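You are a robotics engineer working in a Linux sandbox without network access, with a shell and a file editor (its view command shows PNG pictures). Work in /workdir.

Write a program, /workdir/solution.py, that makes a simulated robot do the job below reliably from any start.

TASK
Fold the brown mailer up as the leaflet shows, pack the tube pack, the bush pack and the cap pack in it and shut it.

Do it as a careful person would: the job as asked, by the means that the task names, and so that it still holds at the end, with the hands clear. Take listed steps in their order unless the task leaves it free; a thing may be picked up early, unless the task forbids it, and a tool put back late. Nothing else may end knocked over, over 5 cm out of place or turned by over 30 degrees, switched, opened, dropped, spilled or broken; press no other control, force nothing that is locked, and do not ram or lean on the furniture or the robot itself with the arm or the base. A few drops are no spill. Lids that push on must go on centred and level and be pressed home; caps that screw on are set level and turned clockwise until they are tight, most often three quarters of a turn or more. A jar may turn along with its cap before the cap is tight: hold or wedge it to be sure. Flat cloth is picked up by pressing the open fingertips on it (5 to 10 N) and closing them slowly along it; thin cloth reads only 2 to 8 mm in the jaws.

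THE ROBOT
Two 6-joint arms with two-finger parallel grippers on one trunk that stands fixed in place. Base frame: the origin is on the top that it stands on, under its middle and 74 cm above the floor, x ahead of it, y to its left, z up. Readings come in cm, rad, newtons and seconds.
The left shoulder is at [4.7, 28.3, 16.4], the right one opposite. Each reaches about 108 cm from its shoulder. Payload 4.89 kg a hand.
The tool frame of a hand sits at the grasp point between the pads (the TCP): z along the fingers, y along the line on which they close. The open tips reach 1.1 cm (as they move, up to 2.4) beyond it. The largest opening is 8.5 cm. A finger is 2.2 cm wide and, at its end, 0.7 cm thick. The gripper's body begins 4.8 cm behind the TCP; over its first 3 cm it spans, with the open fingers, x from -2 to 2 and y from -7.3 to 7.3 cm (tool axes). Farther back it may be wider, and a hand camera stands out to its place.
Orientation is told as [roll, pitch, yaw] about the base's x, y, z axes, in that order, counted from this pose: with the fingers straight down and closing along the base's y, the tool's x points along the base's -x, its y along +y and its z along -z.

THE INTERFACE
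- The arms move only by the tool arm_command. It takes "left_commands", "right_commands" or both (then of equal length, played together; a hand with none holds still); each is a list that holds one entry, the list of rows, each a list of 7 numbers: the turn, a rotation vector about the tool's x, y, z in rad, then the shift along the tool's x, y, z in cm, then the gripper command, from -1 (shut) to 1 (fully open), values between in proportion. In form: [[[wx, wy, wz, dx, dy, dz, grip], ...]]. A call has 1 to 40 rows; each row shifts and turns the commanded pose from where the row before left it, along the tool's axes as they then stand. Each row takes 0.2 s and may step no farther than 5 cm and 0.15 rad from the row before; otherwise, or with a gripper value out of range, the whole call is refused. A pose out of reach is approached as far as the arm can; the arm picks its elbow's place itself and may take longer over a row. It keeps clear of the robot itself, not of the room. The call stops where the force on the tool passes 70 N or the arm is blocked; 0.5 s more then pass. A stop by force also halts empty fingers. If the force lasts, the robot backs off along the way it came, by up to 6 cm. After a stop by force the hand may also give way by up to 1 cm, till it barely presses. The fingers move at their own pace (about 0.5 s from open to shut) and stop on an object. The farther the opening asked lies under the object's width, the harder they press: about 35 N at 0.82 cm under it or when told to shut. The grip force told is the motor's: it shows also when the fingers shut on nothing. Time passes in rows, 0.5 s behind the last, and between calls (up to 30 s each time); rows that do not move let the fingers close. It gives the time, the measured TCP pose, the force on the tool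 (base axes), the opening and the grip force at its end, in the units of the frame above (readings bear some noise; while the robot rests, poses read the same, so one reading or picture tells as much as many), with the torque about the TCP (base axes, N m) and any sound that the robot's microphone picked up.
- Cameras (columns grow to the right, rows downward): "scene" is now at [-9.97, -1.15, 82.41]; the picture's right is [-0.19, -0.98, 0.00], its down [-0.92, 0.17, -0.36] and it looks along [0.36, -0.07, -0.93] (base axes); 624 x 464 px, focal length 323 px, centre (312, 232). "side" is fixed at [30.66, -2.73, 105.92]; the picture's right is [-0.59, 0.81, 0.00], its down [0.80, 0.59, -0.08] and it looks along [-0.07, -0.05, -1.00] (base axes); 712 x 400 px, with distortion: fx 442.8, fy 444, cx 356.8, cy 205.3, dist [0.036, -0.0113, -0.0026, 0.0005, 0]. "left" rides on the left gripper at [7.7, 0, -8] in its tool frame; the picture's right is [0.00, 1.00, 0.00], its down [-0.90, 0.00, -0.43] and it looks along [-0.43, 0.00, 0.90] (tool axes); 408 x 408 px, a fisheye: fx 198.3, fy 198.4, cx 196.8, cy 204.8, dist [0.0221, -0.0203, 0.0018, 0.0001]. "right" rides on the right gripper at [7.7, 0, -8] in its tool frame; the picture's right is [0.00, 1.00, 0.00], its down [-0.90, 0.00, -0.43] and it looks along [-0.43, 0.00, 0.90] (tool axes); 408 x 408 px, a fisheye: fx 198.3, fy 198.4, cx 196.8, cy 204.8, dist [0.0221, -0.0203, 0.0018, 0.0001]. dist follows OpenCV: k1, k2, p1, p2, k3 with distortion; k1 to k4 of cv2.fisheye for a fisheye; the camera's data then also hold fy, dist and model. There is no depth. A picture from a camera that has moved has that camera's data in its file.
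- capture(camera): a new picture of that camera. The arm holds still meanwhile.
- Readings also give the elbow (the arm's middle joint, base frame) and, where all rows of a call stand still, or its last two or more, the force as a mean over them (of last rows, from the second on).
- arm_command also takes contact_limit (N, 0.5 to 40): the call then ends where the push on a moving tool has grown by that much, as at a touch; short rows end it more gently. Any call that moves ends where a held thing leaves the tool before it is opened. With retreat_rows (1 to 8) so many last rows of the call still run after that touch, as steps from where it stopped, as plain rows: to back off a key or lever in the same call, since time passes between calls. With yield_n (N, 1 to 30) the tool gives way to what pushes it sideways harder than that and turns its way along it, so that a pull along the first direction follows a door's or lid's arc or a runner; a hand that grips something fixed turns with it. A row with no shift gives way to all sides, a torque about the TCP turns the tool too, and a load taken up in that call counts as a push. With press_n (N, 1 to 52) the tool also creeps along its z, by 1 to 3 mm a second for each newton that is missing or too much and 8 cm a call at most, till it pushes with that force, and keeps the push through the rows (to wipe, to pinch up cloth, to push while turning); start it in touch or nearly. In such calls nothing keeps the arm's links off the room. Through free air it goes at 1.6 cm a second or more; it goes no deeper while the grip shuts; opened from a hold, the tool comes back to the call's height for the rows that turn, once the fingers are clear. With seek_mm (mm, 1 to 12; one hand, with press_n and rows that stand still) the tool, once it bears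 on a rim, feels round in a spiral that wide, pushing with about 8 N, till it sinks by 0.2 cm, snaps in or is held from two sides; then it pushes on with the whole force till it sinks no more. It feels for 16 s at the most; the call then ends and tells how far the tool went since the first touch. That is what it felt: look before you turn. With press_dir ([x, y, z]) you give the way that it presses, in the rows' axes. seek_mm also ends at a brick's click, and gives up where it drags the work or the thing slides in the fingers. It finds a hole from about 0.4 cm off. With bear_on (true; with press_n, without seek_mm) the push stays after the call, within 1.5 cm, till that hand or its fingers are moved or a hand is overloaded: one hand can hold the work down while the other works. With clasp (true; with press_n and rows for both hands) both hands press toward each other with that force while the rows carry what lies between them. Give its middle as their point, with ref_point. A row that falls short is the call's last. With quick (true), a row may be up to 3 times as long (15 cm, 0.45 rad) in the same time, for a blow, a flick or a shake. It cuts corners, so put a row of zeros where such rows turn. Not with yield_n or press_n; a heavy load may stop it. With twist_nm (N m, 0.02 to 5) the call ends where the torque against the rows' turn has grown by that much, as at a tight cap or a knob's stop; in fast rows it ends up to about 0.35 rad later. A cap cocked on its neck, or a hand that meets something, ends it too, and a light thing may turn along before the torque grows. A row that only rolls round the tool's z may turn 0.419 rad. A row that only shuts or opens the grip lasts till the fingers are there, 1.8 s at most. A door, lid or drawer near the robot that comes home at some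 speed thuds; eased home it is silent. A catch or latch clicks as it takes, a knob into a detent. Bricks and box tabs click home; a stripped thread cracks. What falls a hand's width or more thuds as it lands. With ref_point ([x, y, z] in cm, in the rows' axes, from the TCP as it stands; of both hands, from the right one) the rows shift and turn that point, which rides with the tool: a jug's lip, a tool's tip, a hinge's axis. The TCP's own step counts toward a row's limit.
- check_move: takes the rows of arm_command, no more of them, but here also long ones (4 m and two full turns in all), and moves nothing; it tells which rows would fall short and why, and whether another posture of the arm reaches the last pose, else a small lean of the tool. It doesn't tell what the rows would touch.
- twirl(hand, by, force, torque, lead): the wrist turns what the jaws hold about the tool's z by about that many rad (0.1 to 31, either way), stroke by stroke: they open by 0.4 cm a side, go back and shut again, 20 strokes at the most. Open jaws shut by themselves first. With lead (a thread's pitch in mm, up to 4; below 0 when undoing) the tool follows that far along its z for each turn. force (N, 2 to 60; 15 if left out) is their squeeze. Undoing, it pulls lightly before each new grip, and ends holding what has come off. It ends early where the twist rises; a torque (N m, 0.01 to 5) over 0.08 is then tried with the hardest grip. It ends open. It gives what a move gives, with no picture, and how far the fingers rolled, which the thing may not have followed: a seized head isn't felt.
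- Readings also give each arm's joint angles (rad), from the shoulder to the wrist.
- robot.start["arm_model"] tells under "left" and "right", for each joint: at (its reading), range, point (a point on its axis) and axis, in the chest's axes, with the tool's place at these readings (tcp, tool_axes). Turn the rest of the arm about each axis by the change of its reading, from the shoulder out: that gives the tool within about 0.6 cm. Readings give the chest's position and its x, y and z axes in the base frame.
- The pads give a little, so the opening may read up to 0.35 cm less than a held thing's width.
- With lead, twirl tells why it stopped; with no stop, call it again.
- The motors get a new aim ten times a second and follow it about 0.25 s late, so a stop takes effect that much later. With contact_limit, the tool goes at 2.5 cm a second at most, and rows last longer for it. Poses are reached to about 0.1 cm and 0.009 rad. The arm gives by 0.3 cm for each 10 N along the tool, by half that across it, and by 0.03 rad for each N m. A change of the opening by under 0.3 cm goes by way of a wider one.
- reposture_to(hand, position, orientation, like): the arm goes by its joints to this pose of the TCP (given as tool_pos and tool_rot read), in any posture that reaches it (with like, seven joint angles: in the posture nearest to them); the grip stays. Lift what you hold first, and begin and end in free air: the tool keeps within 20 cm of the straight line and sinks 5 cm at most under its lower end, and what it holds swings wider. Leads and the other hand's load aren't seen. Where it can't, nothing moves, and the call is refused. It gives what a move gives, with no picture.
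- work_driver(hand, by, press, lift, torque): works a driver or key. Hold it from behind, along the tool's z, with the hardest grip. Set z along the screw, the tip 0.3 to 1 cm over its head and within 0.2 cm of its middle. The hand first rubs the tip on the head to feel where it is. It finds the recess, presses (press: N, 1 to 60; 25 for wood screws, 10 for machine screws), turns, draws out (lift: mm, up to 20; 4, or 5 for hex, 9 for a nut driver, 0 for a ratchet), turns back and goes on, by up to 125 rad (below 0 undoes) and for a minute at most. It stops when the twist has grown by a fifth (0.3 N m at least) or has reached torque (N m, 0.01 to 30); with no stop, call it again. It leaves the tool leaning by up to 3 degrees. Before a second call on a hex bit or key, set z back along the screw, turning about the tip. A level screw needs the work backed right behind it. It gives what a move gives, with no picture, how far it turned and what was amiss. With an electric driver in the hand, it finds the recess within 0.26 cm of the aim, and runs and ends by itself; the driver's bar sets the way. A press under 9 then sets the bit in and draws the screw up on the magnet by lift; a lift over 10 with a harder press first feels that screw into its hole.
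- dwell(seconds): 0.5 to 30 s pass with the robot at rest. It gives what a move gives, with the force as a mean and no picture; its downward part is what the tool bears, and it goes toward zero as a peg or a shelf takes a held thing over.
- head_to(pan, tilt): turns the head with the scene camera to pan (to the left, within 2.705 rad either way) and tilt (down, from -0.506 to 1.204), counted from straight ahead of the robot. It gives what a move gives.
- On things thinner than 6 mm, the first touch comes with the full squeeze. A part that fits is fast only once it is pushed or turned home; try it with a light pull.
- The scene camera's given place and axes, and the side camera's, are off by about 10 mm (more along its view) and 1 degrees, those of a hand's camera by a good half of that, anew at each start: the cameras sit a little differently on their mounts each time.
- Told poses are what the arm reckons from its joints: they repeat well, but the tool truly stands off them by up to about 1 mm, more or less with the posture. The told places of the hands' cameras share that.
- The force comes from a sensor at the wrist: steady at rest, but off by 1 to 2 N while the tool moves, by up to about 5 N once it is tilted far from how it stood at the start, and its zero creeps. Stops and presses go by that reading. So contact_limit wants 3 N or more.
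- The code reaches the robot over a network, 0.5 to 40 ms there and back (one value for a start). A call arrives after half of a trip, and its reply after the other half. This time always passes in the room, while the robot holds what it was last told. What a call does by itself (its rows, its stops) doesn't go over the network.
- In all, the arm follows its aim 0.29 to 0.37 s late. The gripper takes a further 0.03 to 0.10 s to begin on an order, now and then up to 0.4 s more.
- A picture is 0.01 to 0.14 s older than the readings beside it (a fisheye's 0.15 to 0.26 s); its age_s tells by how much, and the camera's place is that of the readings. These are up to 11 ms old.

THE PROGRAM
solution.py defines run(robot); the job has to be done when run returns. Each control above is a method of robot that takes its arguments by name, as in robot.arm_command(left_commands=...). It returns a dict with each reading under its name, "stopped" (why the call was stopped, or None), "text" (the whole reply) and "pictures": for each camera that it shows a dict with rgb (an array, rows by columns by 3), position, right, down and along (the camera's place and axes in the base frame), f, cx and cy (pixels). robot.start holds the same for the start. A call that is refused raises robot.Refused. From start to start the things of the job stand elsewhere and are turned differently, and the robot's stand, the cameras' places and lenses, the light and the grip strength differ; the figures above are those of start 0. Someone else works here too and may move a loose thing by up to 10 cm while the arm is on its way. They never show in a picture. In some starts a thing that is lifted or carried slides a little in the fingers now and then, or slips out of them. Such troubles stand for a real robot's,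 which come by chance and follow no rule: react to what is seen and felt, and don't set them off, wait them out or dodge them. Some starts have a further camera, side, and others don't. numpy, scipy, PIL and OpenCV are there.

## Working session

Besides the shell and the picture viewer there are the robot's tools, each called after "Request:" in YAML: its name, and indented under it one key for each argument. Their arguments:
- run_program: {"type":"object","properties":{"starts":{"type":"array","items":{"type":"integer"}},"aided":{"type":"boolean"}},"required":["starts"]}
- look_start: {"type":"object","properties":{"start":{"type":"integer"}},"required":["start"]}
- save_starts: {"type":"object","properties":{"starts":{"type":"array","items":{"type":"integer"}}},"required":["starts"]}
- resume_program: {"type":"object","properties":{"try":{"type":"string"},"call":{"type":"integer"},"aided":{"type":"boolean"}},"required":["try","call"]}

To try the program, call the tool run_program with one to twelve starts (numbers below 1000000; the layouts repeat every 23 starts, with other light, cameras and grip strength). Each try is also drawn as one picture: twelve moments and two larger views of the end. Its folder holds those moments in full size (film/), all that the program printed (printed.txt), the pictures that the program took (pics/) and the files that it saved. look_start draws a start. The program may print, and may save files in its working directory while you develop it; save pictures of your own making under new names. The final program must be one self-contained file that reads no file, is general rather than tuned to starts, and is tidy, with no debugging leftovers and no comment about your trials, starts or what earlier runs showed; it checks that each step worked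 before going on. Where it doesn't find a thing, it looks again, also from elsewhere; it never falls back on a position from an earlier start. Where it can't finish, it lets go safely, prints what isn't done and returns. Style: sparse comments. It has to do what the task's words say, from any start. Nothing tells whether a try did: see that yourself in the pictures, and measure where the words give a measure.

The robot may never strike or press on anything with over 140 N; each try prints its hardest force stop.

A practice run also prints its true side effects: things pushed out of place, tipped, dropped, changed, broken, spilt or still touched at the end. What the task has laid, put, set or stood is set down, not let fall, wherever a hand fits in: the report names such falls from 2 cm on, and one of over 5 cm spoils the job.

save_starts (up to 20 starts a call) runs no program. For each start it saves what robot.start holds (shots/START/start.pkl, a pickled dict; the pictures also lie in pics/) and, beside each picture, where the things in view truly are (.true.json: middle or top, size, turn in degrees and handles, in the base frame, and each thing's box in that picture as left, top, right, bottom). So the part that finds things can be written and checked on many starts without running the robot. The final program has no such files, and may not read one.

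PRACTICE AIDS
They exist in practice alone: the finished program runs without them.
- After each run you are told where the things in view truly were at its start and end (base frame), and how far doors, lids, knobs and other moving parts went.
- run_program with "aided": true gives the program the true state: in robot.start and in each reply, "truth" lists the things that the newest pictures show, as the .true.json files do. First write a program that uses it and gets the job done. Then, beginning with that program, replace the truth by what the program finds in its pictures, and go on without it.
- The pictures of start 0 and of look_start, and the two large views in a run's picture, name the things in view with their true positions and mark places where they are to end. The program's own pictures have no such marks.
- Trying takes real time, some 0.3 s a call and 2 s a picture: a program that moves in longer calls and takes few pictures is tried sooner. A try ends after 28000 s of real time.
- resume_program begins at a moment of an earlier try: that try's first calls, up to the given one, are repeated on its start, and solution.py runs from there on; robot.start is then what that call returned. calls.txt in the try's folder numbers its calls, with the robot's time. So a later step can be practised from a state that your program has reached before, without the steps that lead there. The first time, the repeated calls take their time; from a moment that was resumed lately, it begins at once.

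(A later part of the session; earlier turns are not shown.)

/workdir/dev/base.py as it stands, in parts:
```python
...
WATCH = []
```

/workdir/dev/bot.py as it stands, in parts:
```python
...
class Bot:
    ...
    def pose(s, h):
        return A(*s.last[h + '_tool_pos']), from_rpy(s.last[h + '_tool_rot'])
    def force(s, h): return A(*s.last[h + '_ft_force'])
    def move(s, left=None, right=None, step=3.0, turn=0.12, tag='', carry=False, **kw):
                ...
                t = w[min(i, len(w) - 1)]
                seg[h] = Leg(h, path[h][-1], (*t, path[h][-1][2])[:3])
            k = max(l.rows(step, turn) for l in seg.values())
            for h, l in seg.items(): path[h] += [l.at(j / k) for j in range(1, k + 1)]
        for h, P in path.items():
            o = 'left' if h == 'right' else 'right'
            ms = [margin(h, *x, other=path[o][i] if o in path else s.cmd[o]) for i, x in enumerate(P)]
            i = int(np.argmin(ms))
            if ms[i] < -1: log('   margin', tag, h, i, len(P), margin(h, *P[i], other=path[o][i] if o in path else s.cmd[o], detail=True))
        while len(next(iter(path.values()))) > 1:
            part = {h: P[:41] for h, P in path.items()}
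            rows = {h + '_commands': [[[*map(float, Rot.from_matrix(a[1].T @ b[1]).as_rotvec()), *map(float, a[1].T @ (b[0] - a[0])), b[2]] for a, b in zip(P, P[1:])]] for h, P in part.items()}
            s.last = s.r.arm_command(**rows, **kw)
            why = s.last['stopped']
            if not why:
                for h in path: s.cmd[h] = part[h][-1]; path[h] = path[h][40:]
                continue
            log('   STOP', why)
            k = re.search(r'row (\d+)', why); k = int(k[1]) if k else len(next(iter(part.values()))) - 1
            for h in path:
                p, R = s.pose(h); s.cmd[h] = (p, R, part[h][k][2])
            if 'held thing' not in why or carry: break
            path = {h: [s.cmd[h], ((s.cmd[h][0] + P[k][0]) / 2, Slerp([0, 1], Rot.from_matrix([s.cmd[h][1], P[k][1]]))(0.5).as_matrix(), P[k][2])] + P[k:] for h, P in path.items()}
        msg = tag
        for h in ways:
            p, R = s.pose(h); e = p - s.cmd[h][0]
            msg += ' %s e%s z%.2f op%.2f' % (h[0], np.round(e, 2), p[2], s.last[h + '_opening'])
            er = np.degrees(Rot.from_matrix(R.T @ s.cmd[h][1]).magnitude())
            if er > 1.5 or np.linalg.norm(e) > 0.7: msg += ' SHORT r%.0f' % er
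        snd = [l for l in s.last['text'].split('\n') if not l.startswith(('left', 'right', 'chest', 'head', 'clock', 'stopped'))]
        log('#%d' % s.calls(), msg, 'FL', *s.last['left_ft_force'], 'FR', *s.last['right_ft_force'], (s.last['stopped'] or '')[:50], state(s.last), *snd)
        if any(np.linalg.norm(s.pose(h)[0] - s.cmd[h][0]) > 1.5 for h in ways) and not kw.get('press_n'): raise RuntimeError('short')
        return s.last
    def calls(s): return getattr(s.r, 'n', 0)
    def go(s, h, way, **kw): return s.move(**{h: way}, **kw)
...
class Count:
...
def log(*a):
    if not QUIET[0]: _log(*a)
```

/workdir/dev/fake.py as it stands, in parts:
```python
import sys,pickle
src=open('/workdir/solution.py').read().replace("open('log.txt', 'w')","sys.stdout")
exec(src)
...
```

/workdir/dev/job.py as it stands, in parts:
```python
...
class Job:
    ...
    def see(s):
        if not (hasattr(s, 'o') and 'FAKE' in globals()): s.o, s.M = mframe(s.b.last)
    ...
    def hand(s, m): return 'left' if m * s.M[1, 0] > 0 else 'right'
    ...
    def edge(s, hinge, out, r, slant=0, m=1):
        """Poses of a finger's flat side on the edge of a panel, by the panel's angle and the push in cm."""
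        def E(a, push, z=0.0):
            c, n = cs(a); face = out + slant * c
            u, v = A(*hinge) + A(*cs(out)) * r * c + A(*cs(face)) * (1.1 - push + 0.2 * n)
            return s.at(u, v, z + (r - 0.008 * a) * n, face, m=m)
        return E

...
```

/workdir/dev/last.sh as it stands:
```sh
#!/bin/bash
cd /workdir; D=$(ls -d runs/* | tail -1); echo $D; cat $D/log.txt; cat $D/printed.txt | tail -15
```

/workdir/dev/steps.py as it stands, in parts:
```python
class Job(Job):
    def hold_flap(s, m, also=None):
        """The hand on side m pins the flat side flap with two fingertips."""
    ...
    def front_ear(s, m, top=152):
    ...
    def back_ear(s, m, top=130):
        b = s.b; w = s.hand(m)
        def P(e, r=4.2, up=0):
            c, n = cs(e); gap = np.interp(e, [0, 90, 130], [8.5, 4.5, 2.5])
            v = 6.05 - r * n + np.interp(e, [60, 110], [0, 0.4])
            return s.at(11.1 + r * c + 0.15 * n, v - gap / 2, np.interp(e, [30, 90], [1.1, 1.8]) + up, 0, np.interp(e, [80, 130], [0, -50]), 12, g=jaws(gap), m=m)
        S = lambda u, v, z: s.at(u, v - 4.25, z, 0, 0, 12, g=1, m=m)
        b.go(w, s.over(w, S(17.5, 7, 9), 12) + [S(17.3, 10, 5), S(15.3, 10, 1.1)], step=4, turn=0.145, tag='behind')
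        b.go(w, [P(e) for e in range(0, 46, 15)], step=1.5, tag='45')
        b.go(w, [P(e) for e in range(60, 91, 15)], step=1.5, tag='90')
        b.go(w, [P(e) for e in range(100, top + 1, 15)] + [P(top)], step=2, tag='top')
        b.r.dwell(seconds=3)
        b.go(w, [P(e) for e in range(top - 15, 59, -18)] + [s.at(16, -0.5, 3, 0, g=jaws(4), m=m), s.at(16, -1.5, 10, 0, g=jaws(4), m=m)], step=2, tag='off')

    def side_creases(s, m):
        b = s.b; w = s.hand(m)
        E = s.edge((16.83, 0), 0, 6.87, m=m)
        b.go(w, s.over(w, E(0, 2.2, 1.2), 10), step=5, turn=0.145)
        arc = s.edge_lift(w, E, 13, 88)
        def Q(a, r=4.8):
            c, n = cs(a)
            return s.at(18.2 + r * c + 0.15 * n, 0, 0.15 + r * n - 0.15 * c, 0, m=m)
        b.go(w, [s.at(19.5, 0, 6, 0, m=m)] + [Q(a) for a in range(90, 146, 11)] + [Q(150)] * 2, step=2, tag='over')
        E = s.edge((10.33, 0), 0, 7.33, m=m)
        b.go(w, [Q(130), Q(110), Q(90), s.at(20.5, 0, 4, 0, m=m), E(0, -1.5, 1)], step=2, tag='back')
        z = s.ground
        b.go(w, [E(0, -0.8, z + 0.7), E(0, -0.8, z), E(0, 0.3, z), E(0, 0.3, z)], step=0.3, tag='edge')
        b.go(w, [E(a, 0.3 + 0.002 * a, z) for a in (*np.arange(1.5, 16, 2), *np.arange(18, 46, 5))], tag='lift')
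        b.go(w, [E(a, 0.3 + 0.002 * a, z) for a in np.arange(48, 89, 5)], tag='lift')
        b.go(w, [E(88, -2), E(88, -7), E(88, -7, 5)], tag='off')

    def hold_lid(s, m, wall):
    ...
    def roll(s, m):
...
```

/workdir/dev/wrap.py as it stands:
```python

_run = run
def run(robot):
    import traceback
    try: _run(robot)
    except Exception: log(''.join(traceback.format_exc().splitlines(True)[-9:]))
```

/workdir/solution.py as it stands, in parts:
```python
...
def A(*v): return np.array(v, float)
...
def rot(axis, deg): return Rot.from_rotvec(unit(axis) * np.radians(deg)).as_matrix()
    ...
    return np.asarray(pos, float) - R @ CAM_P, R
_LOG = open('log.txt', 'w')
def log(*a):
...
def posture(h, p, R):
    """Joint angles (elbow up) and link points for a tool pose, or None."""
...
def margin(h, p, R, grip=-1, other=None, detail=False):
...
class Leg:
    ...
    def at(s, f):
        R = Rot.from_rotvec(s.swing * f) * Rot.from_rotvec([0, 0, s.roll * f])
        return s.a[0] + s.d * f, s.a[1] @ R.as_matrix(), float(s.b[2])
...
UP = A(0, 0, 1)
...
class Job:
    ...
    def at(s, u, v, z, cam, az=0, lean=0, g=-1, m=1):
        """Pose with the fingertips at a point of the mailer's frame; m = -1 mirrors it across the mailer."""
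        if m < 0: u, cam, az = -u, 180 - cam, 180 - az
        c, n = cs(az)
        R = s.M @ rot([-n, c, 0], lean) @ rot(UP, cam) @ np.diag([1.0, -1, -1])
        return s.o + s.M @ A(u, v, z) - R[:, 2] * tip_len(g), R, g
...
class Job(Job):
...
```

Request:
resume_program:
  try: "030_start10"
  call: 21
  aided: true

```text
start 10: the program ran to its end; ended at 116 s after 16 calls; force stops 0; side effects: mailer right side is still touched; mailer right inner is still touched; picture: runs/033_start10/film.png
truly, at the start (base frame, cm): brown mailer middle [15.6, -1.0, 0.2], turned 70.0 degrees; tube pack middle [0.4, -27.2, 0.9], turned 123.0 degrees; brown mailer inside top [15.2, -0.9, 0.3], turned 70.0 degrees; bush pack middle [20.8, 31.3, 0.9], turned -6.0 degrees; cap pack middle [0.2, 29.1, 0.9], turned 9.0 degrees; brown mailer right front ear middle [28.4, 7.7, 0.2], turned to -0.0 degrees (shut 90.0, open 0.0); brown mailer front wall middle [24.2, -4.2, 0.2], turned to 0.0 degrees (shut 90.0, open 0.0); brown mailer right outer wall middle [20.3, 11.7, 0.2], turned to -0.0 degrees (shut 90.0, open 0.0); brown mailer right wall top middle [21.6, 15.1, 0.2], turned to 0.0 degrees (shut 90.0, open 0.0); brown mailer right inner wall middle [22.8, 18.4, 0.2], turned to 0.0 degrees (shut 90.0, open 0.0); brown mailer left front ear middle [19.7, -16.0, 0.2], turned to -0.0 degrees (shut 90.0, open 0.0); brown mailer right back ear middle [11.5, 14.0, 0.2], turned to 0.0 degrees (shut 90.0, open 0.0)
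truly, at the end (base frame, cm): brown mailer middle [26.5, -0.4, 0.2], turned 89.0 degrees; tube pack middle [0.4, -27.2, 0.9], turned 123.0 degrees; brown mailer inside top [26.1, -0.4, 0.3], turned 89.0 degrees; bush pack middle [20.8, 31.3, 0.9], turned -6.0 degrees; cap pack middle [0.2, 29.1, 0.9], turned 9.0 degrees; brown mailer right wall top middle [26.9, 16.8, 0.1], turned to 0.1 degrees (shut 90.0, open 0.0); brown mailer right outer wall middle [26.8, 13.2, 0.2], turned to -0.0 degrees (shut 90.0, open 0.0); brown mailer right inner wall middle [27.0, 20.3, 0.2], turned to -0.1 degrees (shut 90.0, open 0.0); brown mailer right front ear middle [33.6, 12.0, 3.2], turned to -15.1 degrees (shut 90.0, open 0.0); brown mailer right back ear middle [19.5, 12.4, 2.9], turned to 0.1 degrees (shut 90.0, open 0.0); brown mailer left front ear middle [29.7, -10.6, 3.4], turned to 87.3 degrees (shut 90.0, open 0.0); brown mailer left back ear middle [21.1, -11.1, 4.1], turned to 70.2 degrees (shut 90.0, open 0.0); brown mailer left outer wall middle [26.2, -14.0, 0.2], turned to 0.1 degrees (shut 90.0, open 0.0); brown mailer left lid wing middle [14.5, -11.7, 11.0], turned to 0.2 degrees (shut 90.0, open 0.0); brown mailer left wall top middle [26.1, -17.5, 0.2], turned to -0.0 degrees (shut 90.0, open 0.0); brown mailer front wall middle [32.6, -0.5, 3.4], turned to 86.6 degrees (shut 90.0, open 0.0)
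truly, parts that move: brown mailer right front ear turns from 90 (shut) to 0 (open) degrees: -0 at the start, -33.3 to -0 on the way, -15.1 at the end; brown mailer front wall turns from 90 (shut) to 0 (open) degrees: 0 at the start, 0 to 148.6 on the way, 86.6 at the end; brown mailer right outer wall turns from 90 (shut) to 0 (open) degrees: -0 at the start, -0 to 0.6 on the way, -0 at the end; brown mailer right wall top turns from 90 (shut) to 0 (open) degrees: 0 at the start, -0.2 to 0.1 on the way, 0.1 at the end; brown mailer right inner wall turns from 90 (shut) to 0 (open) degrees: 0 at the start, -0.1 to 0.3 on the way, -0.1 at the end; brown mailer left front ear turns from 90 (shut) to 0 (open) degrees: -0 at the start, -28.1 to 150.7 on the way, 87.3 at the end; brown mailer right back ear turns from 90 (shut) to 0 (open) degrees: 0 at the start, 0 to 0.1 on the way, 0.1 at the end; brown mailer left outer wall turns from 90 (shut) to 0 (open) degrees: 0.1 at the start, 0 to 0.1 on the way, 0.1 at the end
```

```bash
cd /workdir/dev; ./last.sh | cut -c1-200
```

```text
runs/033_start10
#1  l e[-0.    0.07 -0.07] z2.71 op6.83 r e[-0.01  0.07  0.07] z2.97 op0.00 FL 0.8 -0.3 0.2 FR 0.6 -0.5 0.6  [26.5, 0.1, 0.2] y89.0 t0 FW=46 BW=66 ?
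#2 hold l e[-0.01 -0.02  1.11] z1.79 op7.11 SHORT r0 FL -8.8 2.1 37.3 FR 1.0 -0.3 0.7  [26.5, 0.1, 0.2] y89.0 t0 FW=46 BW=66 ?
#3 over r e[0.49 0.08 1.04] z5.44 op0.00 SHORT r1 FL -9.0 1.8 37.6 FR 12.4 -5.7 25.1  [26.5, 0.1, 0.2] y89.0 t0 FW=145 BW=66 lFE=-12 rFE=-22 ?
#5 back r e[-0.01  0.09  0.03] z6.26 op0.00 FL -9.0 1.9 37.2 FR 0.3 -0.1 -0.3  [26.5, 0.1, 0.2] y89.0 t0 FW=86 BW=66 lFE=-12 rFE=-15 ?
#6 behind r e[-0.08 -0.53  1.21] z3.39 op8.53 SHORT r0 FL -8.6 1.9 37.2 FR 0.9 -1.1 0.7  [26.5, 0.1, 0.2] y89.0 t0 lFE=-12 rFE=-15 ?FW,BW
#7 45 r e[-0.09 -0.5   1.22] z4.12 op6.56 SHORT r0 FL -8.6 2.3 37.6 FR 0.0 -1.5 0.2  [26.5, 0.1, 0.3] y89.0 t1 lFE=-12 rFE=-15 lBE=41 ?FW,BW
#8 90 r e[-0.06 -0.5   1.21] z5.02 op4.49 SHORT r1 FL -8.1 2.0 37.4 FR 0.5 -1.8 0.8  [26.5, 0.1, 0.2] y89.0 t0 lFE=-12 rFE=-15 lBE=84 ?FW,BW
#9 top r e[-0.1  -0.58  1.23] z5.27 op2.45 SHORT r0 FL -8.3 1.9 37.2 FR 0.5 -1.5 -0.1  [26.5, 0.1, 0.2] y89.0 t0 BW=63 lFE=-12 rFE=-15 lBE=124 ?FW
#11 off r e[-0.13 -0.59  1.18] z13.31 op4.01 SHORT r0 FL -7.5 2.2 37.0 FR 0.2 -0.6 -0.4  [26.5, 0.1, 0.2] y89.0 t0 lFE=-12 rFE=-15 lBE=70 ?FW,BW
#12 pinch r e[-0.04 -0.56  1.22] z6.40 op0.61 SHORT r0 FL -7.5 2.3 37.0 FR 1.2 -0.5 0.3  [26.5, 0.1, 0.2] y89.0 t0 FW=89 rFE=-15 lBE=70 ?BW
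#13 90 r e[-0.11 -0.58  1.24] z6.42 op0.61 SHORT r0 FL -7.3 2.0 37.2 FR 0.5 -2.0 0.7  [26.5, 0.1, 0.2] y89.0 t0 FW=88 lFE=81 rFE=-15 lBE=70 ?BW
#14 top r e[-0.14 -0.32  1.15] z6.33 op0.37 SHORT r1 FL -2.4 -2.0 35.2 FR -0.9 13.0 -0.2  [26.3, -0.3, 0.2] y88.0 t0 FW=86 BW=62 lFE=151 rFE=-15 lBE=70 ?
#16 off r e[-0.1  -0.59  1.3 ] z12.63 op2.01 SHORT r1 FL -1.3 -2.2 34.7 FR 1.6 -0.5 -0.1  [26.5, -0.4, 0.2] y89.0 t0 FW=87 lFE=87 rFE=-15 lBE=70 ?BW
```

```bash
cd /workdir; tail -12 runs/033_start10/calls.txt | cut -c1-200; cat > /tmp/a.py <<'EOF'
import sys
src=open('/workdir/solution.py').read().replace("open('log.txt', 'w')","sys.stdout")
exec(src)
np.set_printoptions(precision=2,suppress=True,linewidth=200)
s=Job.__new__(Job); s.o, s.M = A(26.5, 0.1, 0), rot(UP, 89); m=-1
S = lambda u, v, z: s.at(u, v - 4.25, z, 0, 0, 12, g=1, m=m)
for t in (S(17.5,7,12),S(17.5, 7, 9),S(17.3, 10, 5), S(15.3, 10, 1.1)):
    print(t[0], margin('right',*t,detail=True), posture('right',*t[:2])[0])
EOF
python3 /tmp/a.py
```

```text
26 86.1 s arm_command
27 89.2 s arm_command
28 91.2 s arm_command
29 92.4 s arm_command
30 93.9 s arm_command
31 97.4 s dwell
32 100.1 s arm_command
33 102.5 s arm_command
34 105.4 s arm_command
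35 107.6 s arm_command
36 112.2 s dwell
37 115.8 s arm_command
[ 23.44 -17.58  13.08] {'lim': 5.2, 'sing': 21.4, 'wrist': 7.0, 'hand': 6.8, 'fore': 9.4, 'post': 16.9, 'table': 17.4} [ 0.3  -0.59  2.57  2.05  1.37 -1.25]
[ 23.44 -17.58  10.08] {'lim': 4.0, 'sing': 21.4, 'wrist': 4.9, 'hand': 7.1, 'fore': 9.4, 'post': 16.3, 'table': 14.4} [ 0.3  -0.53  2.63  2.17  1.37 -1.25]
[ 20.44 -17.33   6.08] {'lim': 1.7, 'sing': 21.5, 'wrist': 0.5, 'hand': 6.3, 'fore': 9.3, 'post': 14.4, 'table': 10.4} [ 0.36 -0.49  2.75  2.34  1.38 -1.19]
[ 20.48 -15.33   2.18] {'lim': 1.0, 'sing': 21.7, 'wrist': -0.5, 'hand': 9.2, 'fore': 9.2, 'post': 13.3, 'table': 6.5} [ 0.44 -0.21  2.78  2.67  1.38 -1.1 ]
```

View /workdir/runs/033_start10/film.png

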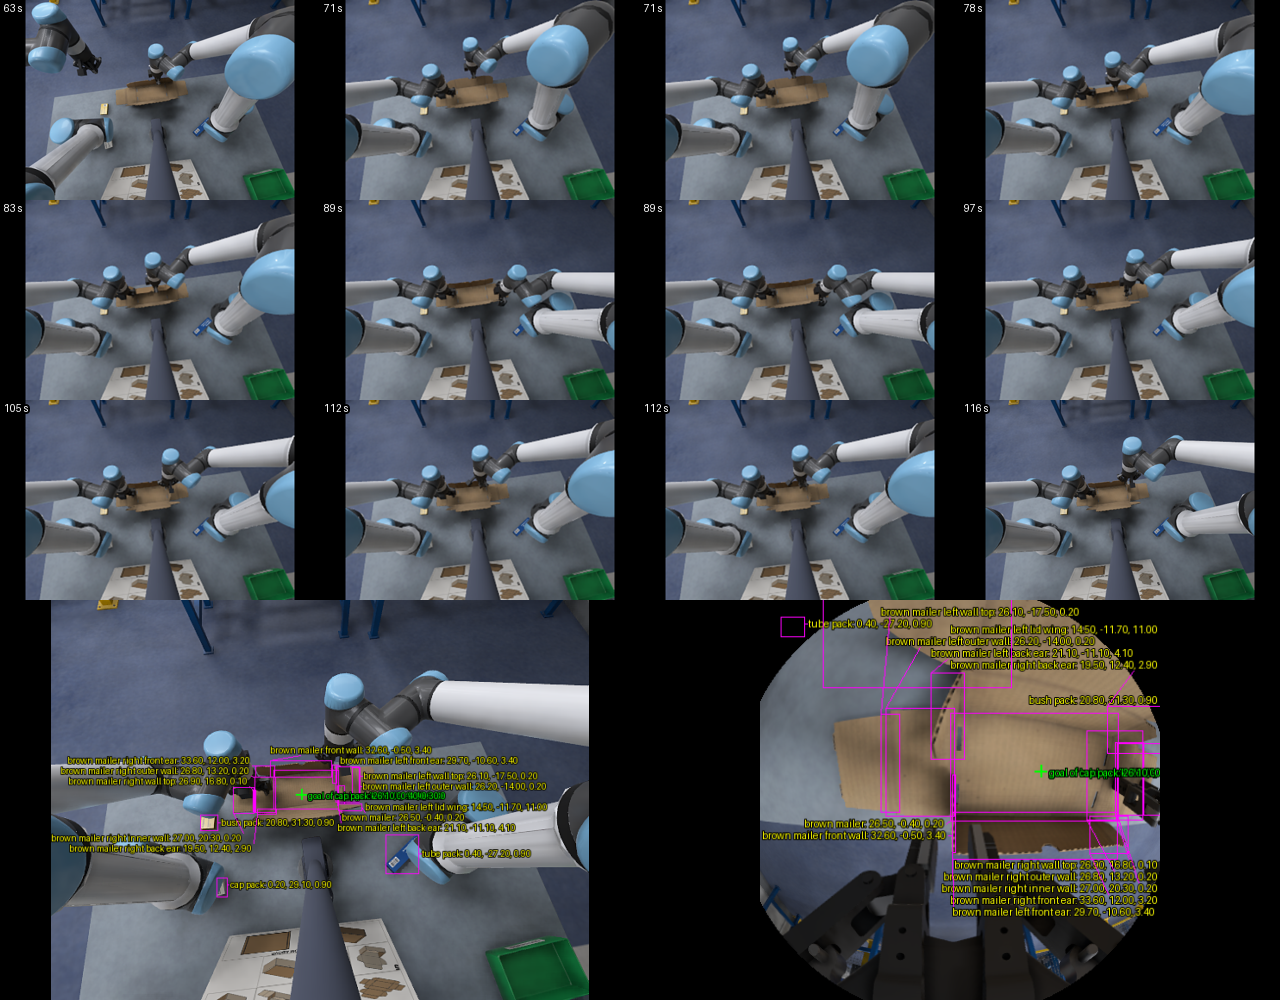

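```bash
cd /workdir/dev; python3 - <<'EOF'
s=open('bot.py').read()
s=s.replace("""        return s.last
    def calls""","""        for h in ways:
            if np.linalg.norm(s.force(h)) < 5 and np.linalg.norm(s.pose(h)[0] - s.cmd[h][0]) > 0.45:
                s.cmd[h] = (*s.pose(h), s.cmd[h][2]); log('   resync', h)
        return s.last
    def calls""")
s=s.replace("if ms[i] < -1:","if ms[i] < 0.5:")
open('bot.py','w').write(s)
s=open('steps.py').read()
s=s.replace("[S(17.3, 10, 5), S(15.3, 10, 1.1)]","[S(16.5, 9.3, 4), S(15.3, 9.3, 1.5)]")
open('steps.py','w').write(s)
EOF
cat > e3.py <<'EOF'
def run(robot):
    j = s = Job(Count(robot)); b = j.b; WATCH[:] = ['FW','BW']
    if 'FAKE' in globals():
        s.o, s.M = A(26.5, -0.4, 0), rot(UP, 89); b.move(left=[s.at(16.3,0,0,270,g=0.6)], right=[s.at(-10,-1.7,10,90,g=-0.5)])
    m = 1
    b.go('left', [s.at(16.3, 0, 0.8, 270, g=0.8), s.at(16.3, 0, 12, 270, g=0.8)])
    off = s.hold_flap(-m, s.at(17, 0, 12, 0, m=m))
    s.back_ear(m); s.front_ear(m); WATCH[:] = ['rO','rT','rI']; s.side_creases(m)
    b.go(s.hand(-m), off)
EOF
./mk.sh base.py kin.py bot.py job.py steps.py e3.py wrap.py; python3 fake.py 10 | cut -c1-220
```

```text
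start 10 time 74
```

Request:
resume_program:
  try: "033_start10"
  call: 37
  aided: true

```text
start 10: the program ran to its end; ended at 185 s after 27 calls; force stops 3, the hardest at 79 N; side effects: none; picture: runs/034_start10/film.png
truly, at the start (base frame, cm): brown mailer middle [15.6, -1.0, 0.2], turned 70.0 degrees; tube pack middle [0.4, -27.2, 0.9], turned 123.0 degrees; brown mailer inside top [15.2, -0.9, 0.3], turned 70.0 degrees; bush pack middle [20.8, 31.3, 0.9], turned -6.0 degrees; cap pack middle [0.2, 29.1, 0.9], turned 9.0 degrees; brown mailer right front ear middle [28.4, 7.7, 0.2], turned to -0.0 degrees (shut 90.0, open 0.0); brown mailer front wall middle [24.2, -4.2, 0.2], turned to 0.0 degrees (shut 90.0, open 0.0); brown mailer right outer wall middle [20.3, 11.7, 0.2], turned to -0.0 degrees (shut 90.0, open 0.0); brown mailer right wall top middle [21.6, 15.1, 0.2], turned to 0.0 degrees (shut 90.0, open 0.0); brown mailer right inner wall middle [22.8, 18.4, 0.2], turned to 0.0 degrees (shut 90.0, open 0.0); brown mailer left front ear middle [19.7, -16.0, 0.2], turned to -0.0 degrees (shut 90.0, open 0.0); brown mailer right back ear middle [11.5, 14.0, 0.2], turned to 0.0 degrees (shut 90.0, open 0.0)
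truly, at the end (base frame, cm): brown mailer middle [27.0, -2.7, 0.2], turned 90.0 degrees; tube pack middle [0.4, -27.2, 0.9], turned 123.0 degrees; brown mailer inside top [26.6, -2.7, 0.3], turned 90.0 degrees; bush pack middle [20.8, 31.3, 0.9], turned -6.0 degrees; cap pack middle [0.2, 29.1, 0.9], turned 9.0 degrees; brown mailer right inner wall middle [27.1, 15.6, 3.3], turned to 73.8 degrees (shut 90.0, open 0.0); brown mailer left back ear middle [21.6, -13.6, 4.1], turned to 69.9 degrees (shut 90.0, open 0.0); brown mailer left lid wing middle [14.8, -14.2, 10.8], turned to 0.2 degrees (shut 90.0, open 0.0); brown mailer left front ear middle [30.5, -12.9, 3.5], turned to 87.4 degrees (shut 90.0, open 0.0); brown mailer right wall top middle [27.1, 14.5, 0.2], turned to 0.9 degrees (shut 90.0, open 0.0); brown mailer left outer wall middle [26.9, -16.3, 0.2], turned to 0.0 degrees (shut 90.0, open 0.0); brown mailer left wall top middle [26.8, -19.9, 0.2], turned to -0.0 degrees (shut 90.0, open 0.0); brown mailer right back ear middle [21.8, 8.0, 4.1], turned to 75.9 degrees (shut 90.0, open 0.0); brown mailer right lid wing middle [15.0, 9.0, 10.8], turned to 0.6 degrees (shut 90.0, open 0.0); brown mailer right front ear middle [30.7, 7.5, 3.5], turned to 84.0 degrees (shut 90.0, open 0.0); brown mailer right outer wall middle [27.1, 10.9, 0.2], turned to 0.0 degrees (shut 90.0, open 0.0)
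truly, parts that move: brown mailer right front ear turns from 90 (shut) to 0 (open) degrees: -0 at the start, -33.3 to 145.4 on the way, 84 at the end; brown mailer front wall turns from 90 (shut) to 0 (open) degrees: 0 at the start, 0 to 148.6 on the way, 85.5 at the end; brown mailer right outer wall turns from 90 (shut) to 0 (open) degrees: -0 at the start, -0.9 to 0.6 on the way, 0 at the end; brown mailer right wall top turns from 90 (shut) to 0 (open) degrees: 0 at the start, -0.8 to 8.8 on the way, 0.9 at the end; brown mailer right inner wall turns from 90 (shut) to 0 (open) degrees: 0 at the start, -0.1 to 145.6 on the way, 73.8 at the end; brown mailer left front ear turns from 90 (shut) to 0 (open) degrees: -0 at the start, -28.1 to 150.7 on the way, 87.4 at the end; brown mailer right back ear turns from 90 (shut) to 0 (open) degrees: 0 at the start, 0 to 134 on the way, 75.9 at the end; brown mailer left outer wall turns from 90 (shut) to 0 (open) degrees: 0.1 at the start, 0 to 0.9 on the way, 0 at the end
```

```bash
cd /workdir/dev; ./last.sh | cut -c1-220
```

```text
runs/034_start10
#1  l e[-0.19 -0.14 -0.08] z13.26 op7.72 FL 0.1 -0.1 0.1 FR 0.6 -0.8 -0.2  [26.4, -0.4, 0.2] y89.0 t0 lFE=87 rFE=-15 lBE=70 ?FW,BW
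#2  l e[-0.24 -0.21 -0.04] z14.36 op0.00 r e[ 0.02 -0.06 -0.1 ] z2.68 op6.80 FL 0.4 -0.3 0.3 FR 0.3 -0.8 0.4  [26.4, -0.4, 0.2] y89.0 t0 lFE=87 rFE=-15 lBE=70 ?FW,BW
#3 hold r e[ 0.06 -0.06  1.18] z1.86 op7.04 SHORT r1 FL 0.1 -0.6 0.4 FR -9.9 -6.8 40.0  [26.8, -0.4, 0.2] y90.0 t0 lFE=88 rFE=-15 lBE=70 ?FW,BW
#4 behind l e[-0.3   0.04 -0.09] z2.49 op8.53 FL 0.5 -0.3 0.8 FR -10.0 -7.0 39.5  [26.8, -0.3, 0.2] y90.0 t0 lFE=88 rFE=-15 lBE=70 ?FW,BW
#5 45 l e[-0.26  0.07 -0.09] z2.81 op6.56 FL 0.4 1.7 0.4 FR -10.3 -7.2 40.0  [26.8, -0.3, 0.2] y90.0 t0 lFE=88 rFE=-15 lBE=70 rBE=48 ?FW,BW
#6 90 l e[-0.27  0.08 -0.14] z3.67 op4.52 SHORT r2 FL 1.5 0.9 0.0 FR -10.5 -6.7 39.9  [26.8, -0.3, 0.2] y90.0 t0 FW=92 lFE=88 rFE=-15 lBE=70 rBE=88 ?BW
#7 top l e[-0.19  0.08 -0.26] z3.78 op2.48 FL 2.1 0.8 -0.7 FR -9.8 -7.6 39.8  [26.8, -0.3, 0.2] y90.0 t0 FW=92 BW=48 lFE=88 rFE=-15 lBE=70 rBE=134 ?
#9 off l e[-0.23 -0.07 -0.09] z12.04 op4.05 FL 0.4 -0.2 -0.4 FR -8.1 -6.9 37.5  [26.9, -0.3, 0.2] y90.0 t0 lFE=88 rFE=-16 lBE=70 rBE=76 ?FW,BW
#10 pinch l e[-0.21  0.13 -0.17] z5.01 op0.44 FL 3.7 0.5 -0.2 FR -6.2 -9.3 38.0  [26.8, -0.3, 0.2] y90.0 t0 FW=92 lFE=87 rFE=2 lBE=70 rBE=76 ?BW
#11 90 l e[-0.07  0.26 -0.19] z4.99 op0.31 FL 4.2 3.9 0.0 FR -6.1 -9.3 37.2  [26.8, -0.3, 0.3] y90.0 t1 FW=92 lFE=88 rFE=86 lBE=70 rBE=76 ?BW
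#12 top l e[-0.28  0.28 -0.27] z4.91 op0.54 FL -4.7 4.4 2.6 FR -4.4 -4.9 36.7  [27.0, -0.2, 0.2] y90.0 t0 FW=92 BW=57 lFE=88 rFE=145 lBE=70 rBE=76 ?
#14 off l e[-0.2   0.   -0.14] z11.19 op2.01 FL 0.9 0.1 -0.2 FR -3.3 -5.6 36.1  [27.0, -0.2, 0.2] y90.0 t0 FW=92 lFE=88 rFE=93 lBE=70 rBE=76 ?BW
#15  l e[-0.36  0.12  0.09] z3.69 op0.00 FL 0.8 -0.1 0.5 FR -4.2 -4.7 35.9  [27.0, -0.2, 0.2] y90.0 t0 lFE=88 rFE=93 lBE=70 rBE=76 ?
#16  l e[-0.3   0.12  0.07] z3.47 op0.00 FL 0.5 -0.1 0.3 FR -3.6 -5.4 36.1  [27.0, -0.2, 0.2] y90.0 t0 lFE=88 rFE=93 lBE=70 rBE=76 ?
#17 top l e[-0.31  0.1   0.22] z2.67 op0.00 FL -1.1 1.3 6.3 FR -3.8 -4.9 35.8  [27.0, -0.2, 0.2] y90.0 t0 lFE=88 rFE=93 lBE=70 rBE=76 ?
#18  l e[-0.33  0.13  0.14] z3.24 op0.00 FL 0.3 -0.7 0.3 FR -3.7 -4.7 35.5  [27.0, -0.2, 0.2] y90.0 t0 lFE=88 rFE=93 lBE=70 rBE=76 ?
#19 edge l e[-0.3   0.66  0.1 ] z2.47 op0.00 SHORT r2 FL -0.3 18.6 0.6 FR -3.6 -5.1 35.9  [27.0, -0.2, 0.2] y90.0 t0 lFE=88 rFE=93 lBE=70 rBE=76 ?
#20 lift l e[-0.17 -0.02  0.27] z8.80 op0.00 FL 1.8 0.1 6.8 FR -2.9 -6.3 36.2  [27.0, -0.3, 0.2] y90.0 t0 lFE=88 rFE=93 lBE=70 rBE=76 rT=4 rI=95 ?
#21 over l e[-0.23  0.04 -0.07] z5.01 op0.00 FL 0.9 1.6 0.8 FR -3.1 -6.8 35.9  [27.0, -0.2, 0.2] y90.0 t0 lFE=88 rFE=93 lBE=70 rBE=76 rT=9 rI=146 ?
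   STOP stopped in row 7 (left hand): the force on the tool passed its limit at 70 N (the readings are from after the stop); the commanded pose is now the measured one
#22 back l e[0. 0. 0.] z4.80 op0.00 FL -0.8 1.0 4.5 FR -0.8 -0.7 5.9 stopped in row 7 (left hand): the force on the too [27.1, -0.2, 0.2] y90.0 t0 lFE=86 rFE=85 lBE=70 rBE=76 rI=77 ? stops so far: 1, the hardest at 70 N
   STOP stopped in row 10 (left hand): the force on the tool passed its limit at 78 N (the readings are from after the stop); the commanded pose is now the measured one
#23 edge l e[0. 0. 0.] z4.90 op0.00 FL 2.4 0.5 6.7 FR 0.4 0.1 3.3 stopped in row 10 (left hand): the force on the to [27.1, -0.3, 0.2] y90.0 t0 lFE=82 rFE=84 lBE=70 rBE=76 rI=85 ? stops so far: 2, the hardest at 78 N
   STOP stopped in row 3 (left hand): the force on the tool passed its limit at 79 N (the readings are from after the stop); the commanded pose is now the measured one
#24 lift l e[0. 0. 0.] z4.94 op0.00 FL 2.8 0.3 5.3 FR 0.8 -0.5 0.7 stopped in row 3 (left hand): the force on the too [27.1, -0.3, 0.2] y90.0 t0 lFE=82 rFE=84 lBE=70 rBE=76 rI=90 ? stops so far: 3, the hardest at 79 N
#25 lift l e[-0.06 -0.03 -0.12] z8.87 op0.00 FL 0.4 0.5 -0.4 FR 0.5 -1.0 0.5  [27.0, -2.8, 0.2] y89.0 t0 lFE=100 rFE=84 lBE=70 rBE=76 rI=74 ? stops so far: 3, the hardest at 79 N
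#26 off l e[-0.07  0.03 -0.08] z13.94 op0.00 FL 0.3 -0.1 0.1 FR 0.8 -0.9 1.1  [27.0, -2.8, 0.2] y89.0 t0 FW=86 lFE=100 lBE=70 rBE=76 rI=74 ?rO stops so far: 3, the hardest at 79 N
#27  r e[ 0.09 -0.18  1.27] z14.67 op7.45 SHORT r1 FL 0.2 -0.1 0.0 FR 0.3 -0.5 0.0  [27.0, -2.7, 0.2] y90.0 t0 lFE=87 rFE=84 lBE=70 rBE=76 rI=74 ? stops so far: 3, the hardest at 79 N
   resync right
```

```bash
cd /workdir/dev; python3 - <<'EOF'
s=open('bot.py').read()
s=s.replace("if np.linalg.norm(s.force(h)) < 5 and np.linalg.norm(s.pose(h)[0] - s.cmd[h][0]) > 0.45:","if np.linalg.norm(s.force(h)) < 2.5 and (np.linalg.norm(s.pose(h)[0] - s.cmd[h][0]) > 0.22 or Rot.from_matrix(s.pose(h)[1].T @ s.cmd[h][1]).magnitude() > 0.02):")
s=s.replace("            if 'held thing' not in why or carry: break\n","            if 'passed its limit' in why: raise RuntimeError(why)\n            if 'held thing' not in why or carry: break\n")
open('bot.py','w').write(s)
s=open('steps.py').read()
s=s.replace("""        E = s.edge((10.33, 0), 0, 7.33, m=m)
        b.go(w, [Q(130), Q(110), Q(90), s.at(20.5, 0, 4, 0, m=m), E(0, -1.5, 1)], step=2, tag='back')
        z = s.ground
        b.go(w, [E(0, -0.8, z + 0.7), E(0, -0.8, z), E(0, 0.3, z), E(0, 0.3, z)], step=0.3, tag='edge')
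""","""        s.side_up(m)
    def side_up(s, m):
        b = s.b; w = s.hand(m)
        E = s.edge((10.33, 0), 0, 7.33, m=m); z = s.ground
        b.go(w, [s.at(16, 0, 5, 0, m=m), s.at(19, 0, 5, 0, m=m), s.at(23.2, 0, 4.5, 0, m=m), s.at(23.2, 0, 1, 0, m=m), E(0, -1, z + 0.5)], step=2, tag='back')
        b.go(w, [E(0, -0.8, z), E(0, 0.3, z), E(0, 0.3, z)], step=0.3, tag='edge')
""")
open('steps.py','w').write(s)
EOF
cat > e3.py <<'EOF'
def run(robot):
    j = s = Job(Count(robot)); b = j.b; WATCH[:] = ['FW','BW','rO','rT','rI']
    if 'FAKE' in globals():
        s.o, s.M = A(27, -0.2, 0), rot(UP, 90); b.move(right=[s.at(-16.3,0,0,270,g=0.6)], left=[s.at(14,0,2.5,0)])
    m = 1; s.ground = 0
    s.side_up(m)
    b.go('right', [s.at(-16.3, 0, 0.8, 270, g=0.8), s.at(-16.3, 0, 12, 270, g=0.8)])
    s.see()
    off = s.hold_lid(-m, 57); s.roll(m)
EOF
./mk.sh base.py kin.py bot.py job.py steps.py e3.py wrap.py; python3 fake.py 10 | cut -c1-220
```

```text
   margin  right 15 16 {'lim': 14.2, 'sing': 21.3, 'wrist': 19.1, 'hand': 21.7, 'fore': 6.6, 'post': 0.3, 'table': 27.9, 'other': 21.9}
   margin pinch right 0 7 {'lim': 14.2, 'sing': 21.3, 'wrist': 19.1, 'hand': 21.7, 'fore': 6.6, 'post': 0.3, 'table': 27.9, 'other': 21.9}
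start 10 time 44
```

Request:
resume_program:
  try: "034_start10"
  call: 58
  aided: true

```text
start 10: the program ran to its end; ended at 209 s after 14 calls; force stops 0; side effects: mailer flap is still touched; mailer right roll is still touched; mailer right inner is still touched; picture: runs/035_start10/film.png
truly, at the start (base frame, cm): brown mailer middle [15.6, -1.0, 0.2], turned 70.0 degrees; tube pack middle [0.4, -27.2, 0.9], turned 123.0 degrees; brown mailer inside top [15.2, -0.9, 0.3], turned 70.0 degrees; bush pack middle [20.8, 31.3, 0.9], turned -6.0 degrees; cap pack middle [0.2, 29.1, 0.9], turned 9.0 degrees; brown mailer right front ear middle [28.4, 7.7, 0.2], turned to -0.0 degrees (shut 90.0, open 0.0); brown mailer front wall middle [24.2, -4.2, 0.2], turned to 0.0 degrees (shut 90.0, open 0.0); brown mailer right outer wall middle [20.3, 11.7, 0.2], turned to -0.0 degrees (shut 90.0, open 0.0); brown mailer right wall top middle [21.6, 15.1, 0.2], turned to 0.0 degrees (shut 90.0, open 0.0); brown mailer right inner wall middle [22.8, 18.4, 0.2], turned to 0.0 degrees (shut 90.0, open 0.0); brown mailer left front ear middle [19.7, -16.0, 0.2], turned to -0.0 degrees (shut 90.0, open 0.0); brown mailer right back ear middle [11.5, 14.0, 0.2], turned to 0.0 degrees (shut 90.0, open 0.0)
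truly, at the end (base frame, cm): brown mailer middle [28.8, -1.0, 0.4], turned 89.0 degrees; tube pack middle [0.4, -27.2, 0.9], turned 123.0 degrees; brown mailer inside top [28.4, -1.0, 0.6], turned 89.0 degrees; bush pack middle [20.8, 31.3, 0.9], turned -6.0 degrees; cap pack middle [0.2, 29.1, 0.9], turned 9.0 degrees; brown mailer right wall top middle [28.9, 9.9, 6.3], turned to -140.0 degrees (shut 90.0, open 0.0); brown mailer right inner wall middle [28.9, 9.5, 9.2], turned to 152.7 degrees (shut 90.0, open 0.0); brown mailer right outer wall middle [28.9, 9.5, 3.4], turned to 88.7 degrees (shut 90.0, open 0.0); brown mailer tuck flap middle [20.6, -0.4, 21.1], turned to 4.6 degrees (shut 90.0, open 0.0); brown mailer right back ear middle [25.2, 9.2, 3.6], turned to 89.3 degrees (shut 90.0, open 0.0); brown mailer right front ear middle [32.5, 9.1, 3.5], turned to 89.3 degrees (shut 90.0, open 0.0); brown mailer right lid wing middle [21.5, 11.0, 12.3], turned to 0.6 degrees (shut 90.0, open 0.0); brown mailer lid middle [21.4, -0.6, 12.5], turned to 1.3 degrees (shut 90.0, open 0.0); brown mailer back wall middle [22.5, -0.8, 3.6], turned to 82.1 degrees (shut 90.0, open 0.0); brown mailer front wall middle [35.1, -1.0, 3.6], turned to 84.3 degrees (shut 90.0, open 0.0); brown mailer left lid wing middle [21.3, -12.2, 12.9], turned to 0.2 degrees (shut 90.0, open 0.0)
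truly, parts that move: brown mailer right front ear turns from 90 (shut) to 0 (open) degrees: -0 at the start, -15.5 to 145.4 on the way, 89.3 at the end; brown mailer front wall turns from 90 (shut) to 0 (open) degrees: 0 at the start, 0 to 92.3 on the way, 84.3 at the end; brown mailer right outer wall turns from 90 (shut) to 0 (open) degrees: -0 at the start, -0.9 to 91 on the way, 88.7 at the end; brown mailer right wall top turns from 90 (shut) to 0 (open) degrees: 0 at the start, -140 to 8.8 on the way, -140 at the end; brown mailer right inner wall turns from 90 (shut) to 0 (open) degrees: 0 at the start, -0.1 to 152.7 on the way, 152.7 at the end; brown mailer left front ear turns from 90 (shut) to 0 (open) degrees: -0 at the start, -0 to 87.9 on the way, 87.3 at the end; brown mailer right back ear turns from 90 (shut) to 0 (open) degrees: 0 at the start, 0 to 134 on the way, 89.3 at the end; brown mailer left back ear turns from 90 (shut) to 0 (open) degrees: 70.2 at the start, 69.9 to 70.2 on the way, 69.9 at the end
```

```bash
cd /workdir/dev; ./last.sh | cut -c1-220
```

```text
runs/035_start10
#1 back l e[-0.03 -0.   -0.01] z2.89 op0.00 FL 0.5 0.6 0.3 FR -3.7 -5.8 35.6  [27.0, -0.2, 0.2] y90.0 t0 lFE=88 rFE=93 lBE=70 rBE=76 rT=2 rI=83 ?FW,BW
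#2 edge l e[-0.02  0.22 -0.01] z2.39 op0.00 FL 0.0 6.8 0.5 FR -3.6 -6.2 35.6  [27.0, -0.2, 0.2] y90.0 t0 lFE=88 rFE=93 lBE=70 rBE=76 rT=2 rI=93 ?FW,BW
#3 lift l e[0.01 0.11 0.03] z7.19 op0.00 FL 0.1 5.1 1.8 FR -3.3 -6.2 35.8  [27.0, -0.2, 0.2] y90.0 t0 lFE=88 rFE=93 lBE=70 rBE=76 rO=44 rT=2 rI=75 ?FW,BW
#4 lift l e[-0.03  0.07 -0.03] z8.99 op0.00 FL -0.6 3.2 0.9 FR -2.9 -5.9 35.9  [27.0, -0.2, 0.2] y90.0 t0 lFE=88 rFE=93 lBE=70 rBE=90 rO=90 rT=2 rI=75 ?FW,BW
#5 off l e[-0.02  0.   -0.06] z13.96 op0.00 FL 1.1 -0.2 0.1 FR -3.2 -6.0 35.6  [27.1, -0.2, 0.2] y90.0 t0 lFE=88 rFE=93 lBE=70 rBE=76 rO=42 rT=2 rI=74 ?FW,BW
#6  r e[-0.14 -0.12 -0.11] z13.23 op7.68 FL 0.7 0.0 -0.4 FR 0.6 -0.8 0.3  [27.2, -0.4, 0.2] y90.0 t0 lFE=87 rFE=84 lBE=70 rBE=76 rO=42 rI=74 ?FW,BW
   resync right
#7  r e[ 0.02 -0.01  0.06] z23.93 op8.53 FL 0.8 0.4 0.2 FR 0.6 -0.8 1.2  [27.2, -0.4, 0.2] y90.0 t0 FW=87 BW=58 rFE=84 rBE=76 rO=42 rI=74 ?
#8 pinch r e[ 0.01 -0.03  0.09] z20.20 op0.27 FL 0.9 0.0 -0.1 FR 1.6 -0.4 2.8  [26.1, -0.3, 0.7] y90.0 t6 BW=60 LID=5 TK=18 rFE=84 lBE=70 rBE=76 rO=42 rI=74 ?FW
#9 upright r e[0.02 0.04 0.01] z23.35 op0.27 FL 0.3 -0.1 0.1 FR 1.0 -0.7 0.6  [28.9, -0.2, 0.3] y90.0 t1 BW=81 TK=5 rFE=84 lBE=70 rBE=76 rO=42 rI=74 ?FW
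#10  l e[ 0.01  0.01 -0.02] z13.08 op8.53 FL -0.1 -0.3 0.5 FR 0.6 -1.0 0.7  [28.9, -0.2, 0.3] y90.0 t1 FW=86 BW=81 TK=5 rFE=84 rBE=76 rO=41 rI=74 ?
#11 up l e[0.02 0.03 0.74] z7.44 op8.57 SHORT r2 FL -3.7 4.8 22.8 FR 0.1 -5.3 4.2  [28.8, -1.0, 0.4] y90.0 t1 FW=85 BW=82 TK=5 rFE=89 rBE=88 rO=85 rT=-5 rI=52 ?
#12 lean l e[0.08 0.18 0.63] z9.31 op5.30 FL -2.2 8.5 26.3 FR -0.5 -6.6 4.6  [28.8, -1.0, 0.4] y90.0 t1 FW=85 BW=82 TK=5 rFE=99 rBE=95 rO=91 rT=-42 rI=22 ?
#13 down l e[ 0.07 -0.05  0.76] z7.67 op4.35 SHORT r0 FL -0.6 2.6 21.0 FR 0.3 -4.6 4.4  [28.8, -1.0, 0.4] y89.0 t1 FW=85 BW=82 TK=5 rFE=90 rBE=90 rO=90 rT=-115 rI=136 ?
#14 down l e[ 0.08 -0.09  2.12] z7.65 op2.24 SHORT r1 FL -9.1 6.9 60.4 FR 0.0 -4.5 4.3  [28.8, -1.0, 0.4] y89.0 t2 FW=84 BW=82 TK=5 rFE=89 rBE=89 rO=89 rT=-140 rI=153 ?
    b.go(w, [P(10.5, 4.3, 0, 3.7), P(10.5, 3.8, 0, 3.1), P(10.5, 3.5, 0, 2.5), P(10.5, 3.2, 0, 2)], step=0.3, tag='down')
    ~~~~^^^^^^^^^^^^^^^^^^^^^^^^^^^^^^^^^^^^^^^^^^^^^^^^^^^^^^^^^^^^^^^^^^^^^^^^^^^^^^^^^^^^^^^^^^^^^^^^^^^^^^^^^^^^^^^^^
  File "solution.py", line 167, in go
    def go(s, h, way, **kw): return s.move(**{h: way}, **kw)
                                    ~~~~~~^^^^^^^^^^^^^^^^^^
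  File "solution.py", line 161, in move
    if any(np.linalg.norm(s.pose(h)[0] - s.cmd[h][0]) > 1.5 for h in ways) and not kw.get('press_n'): raise RuntimeError('short')
                                                                                                      ^^^^^^^^^^^^^^^^^^^^^^^^^^^
RuntimeError: short
```

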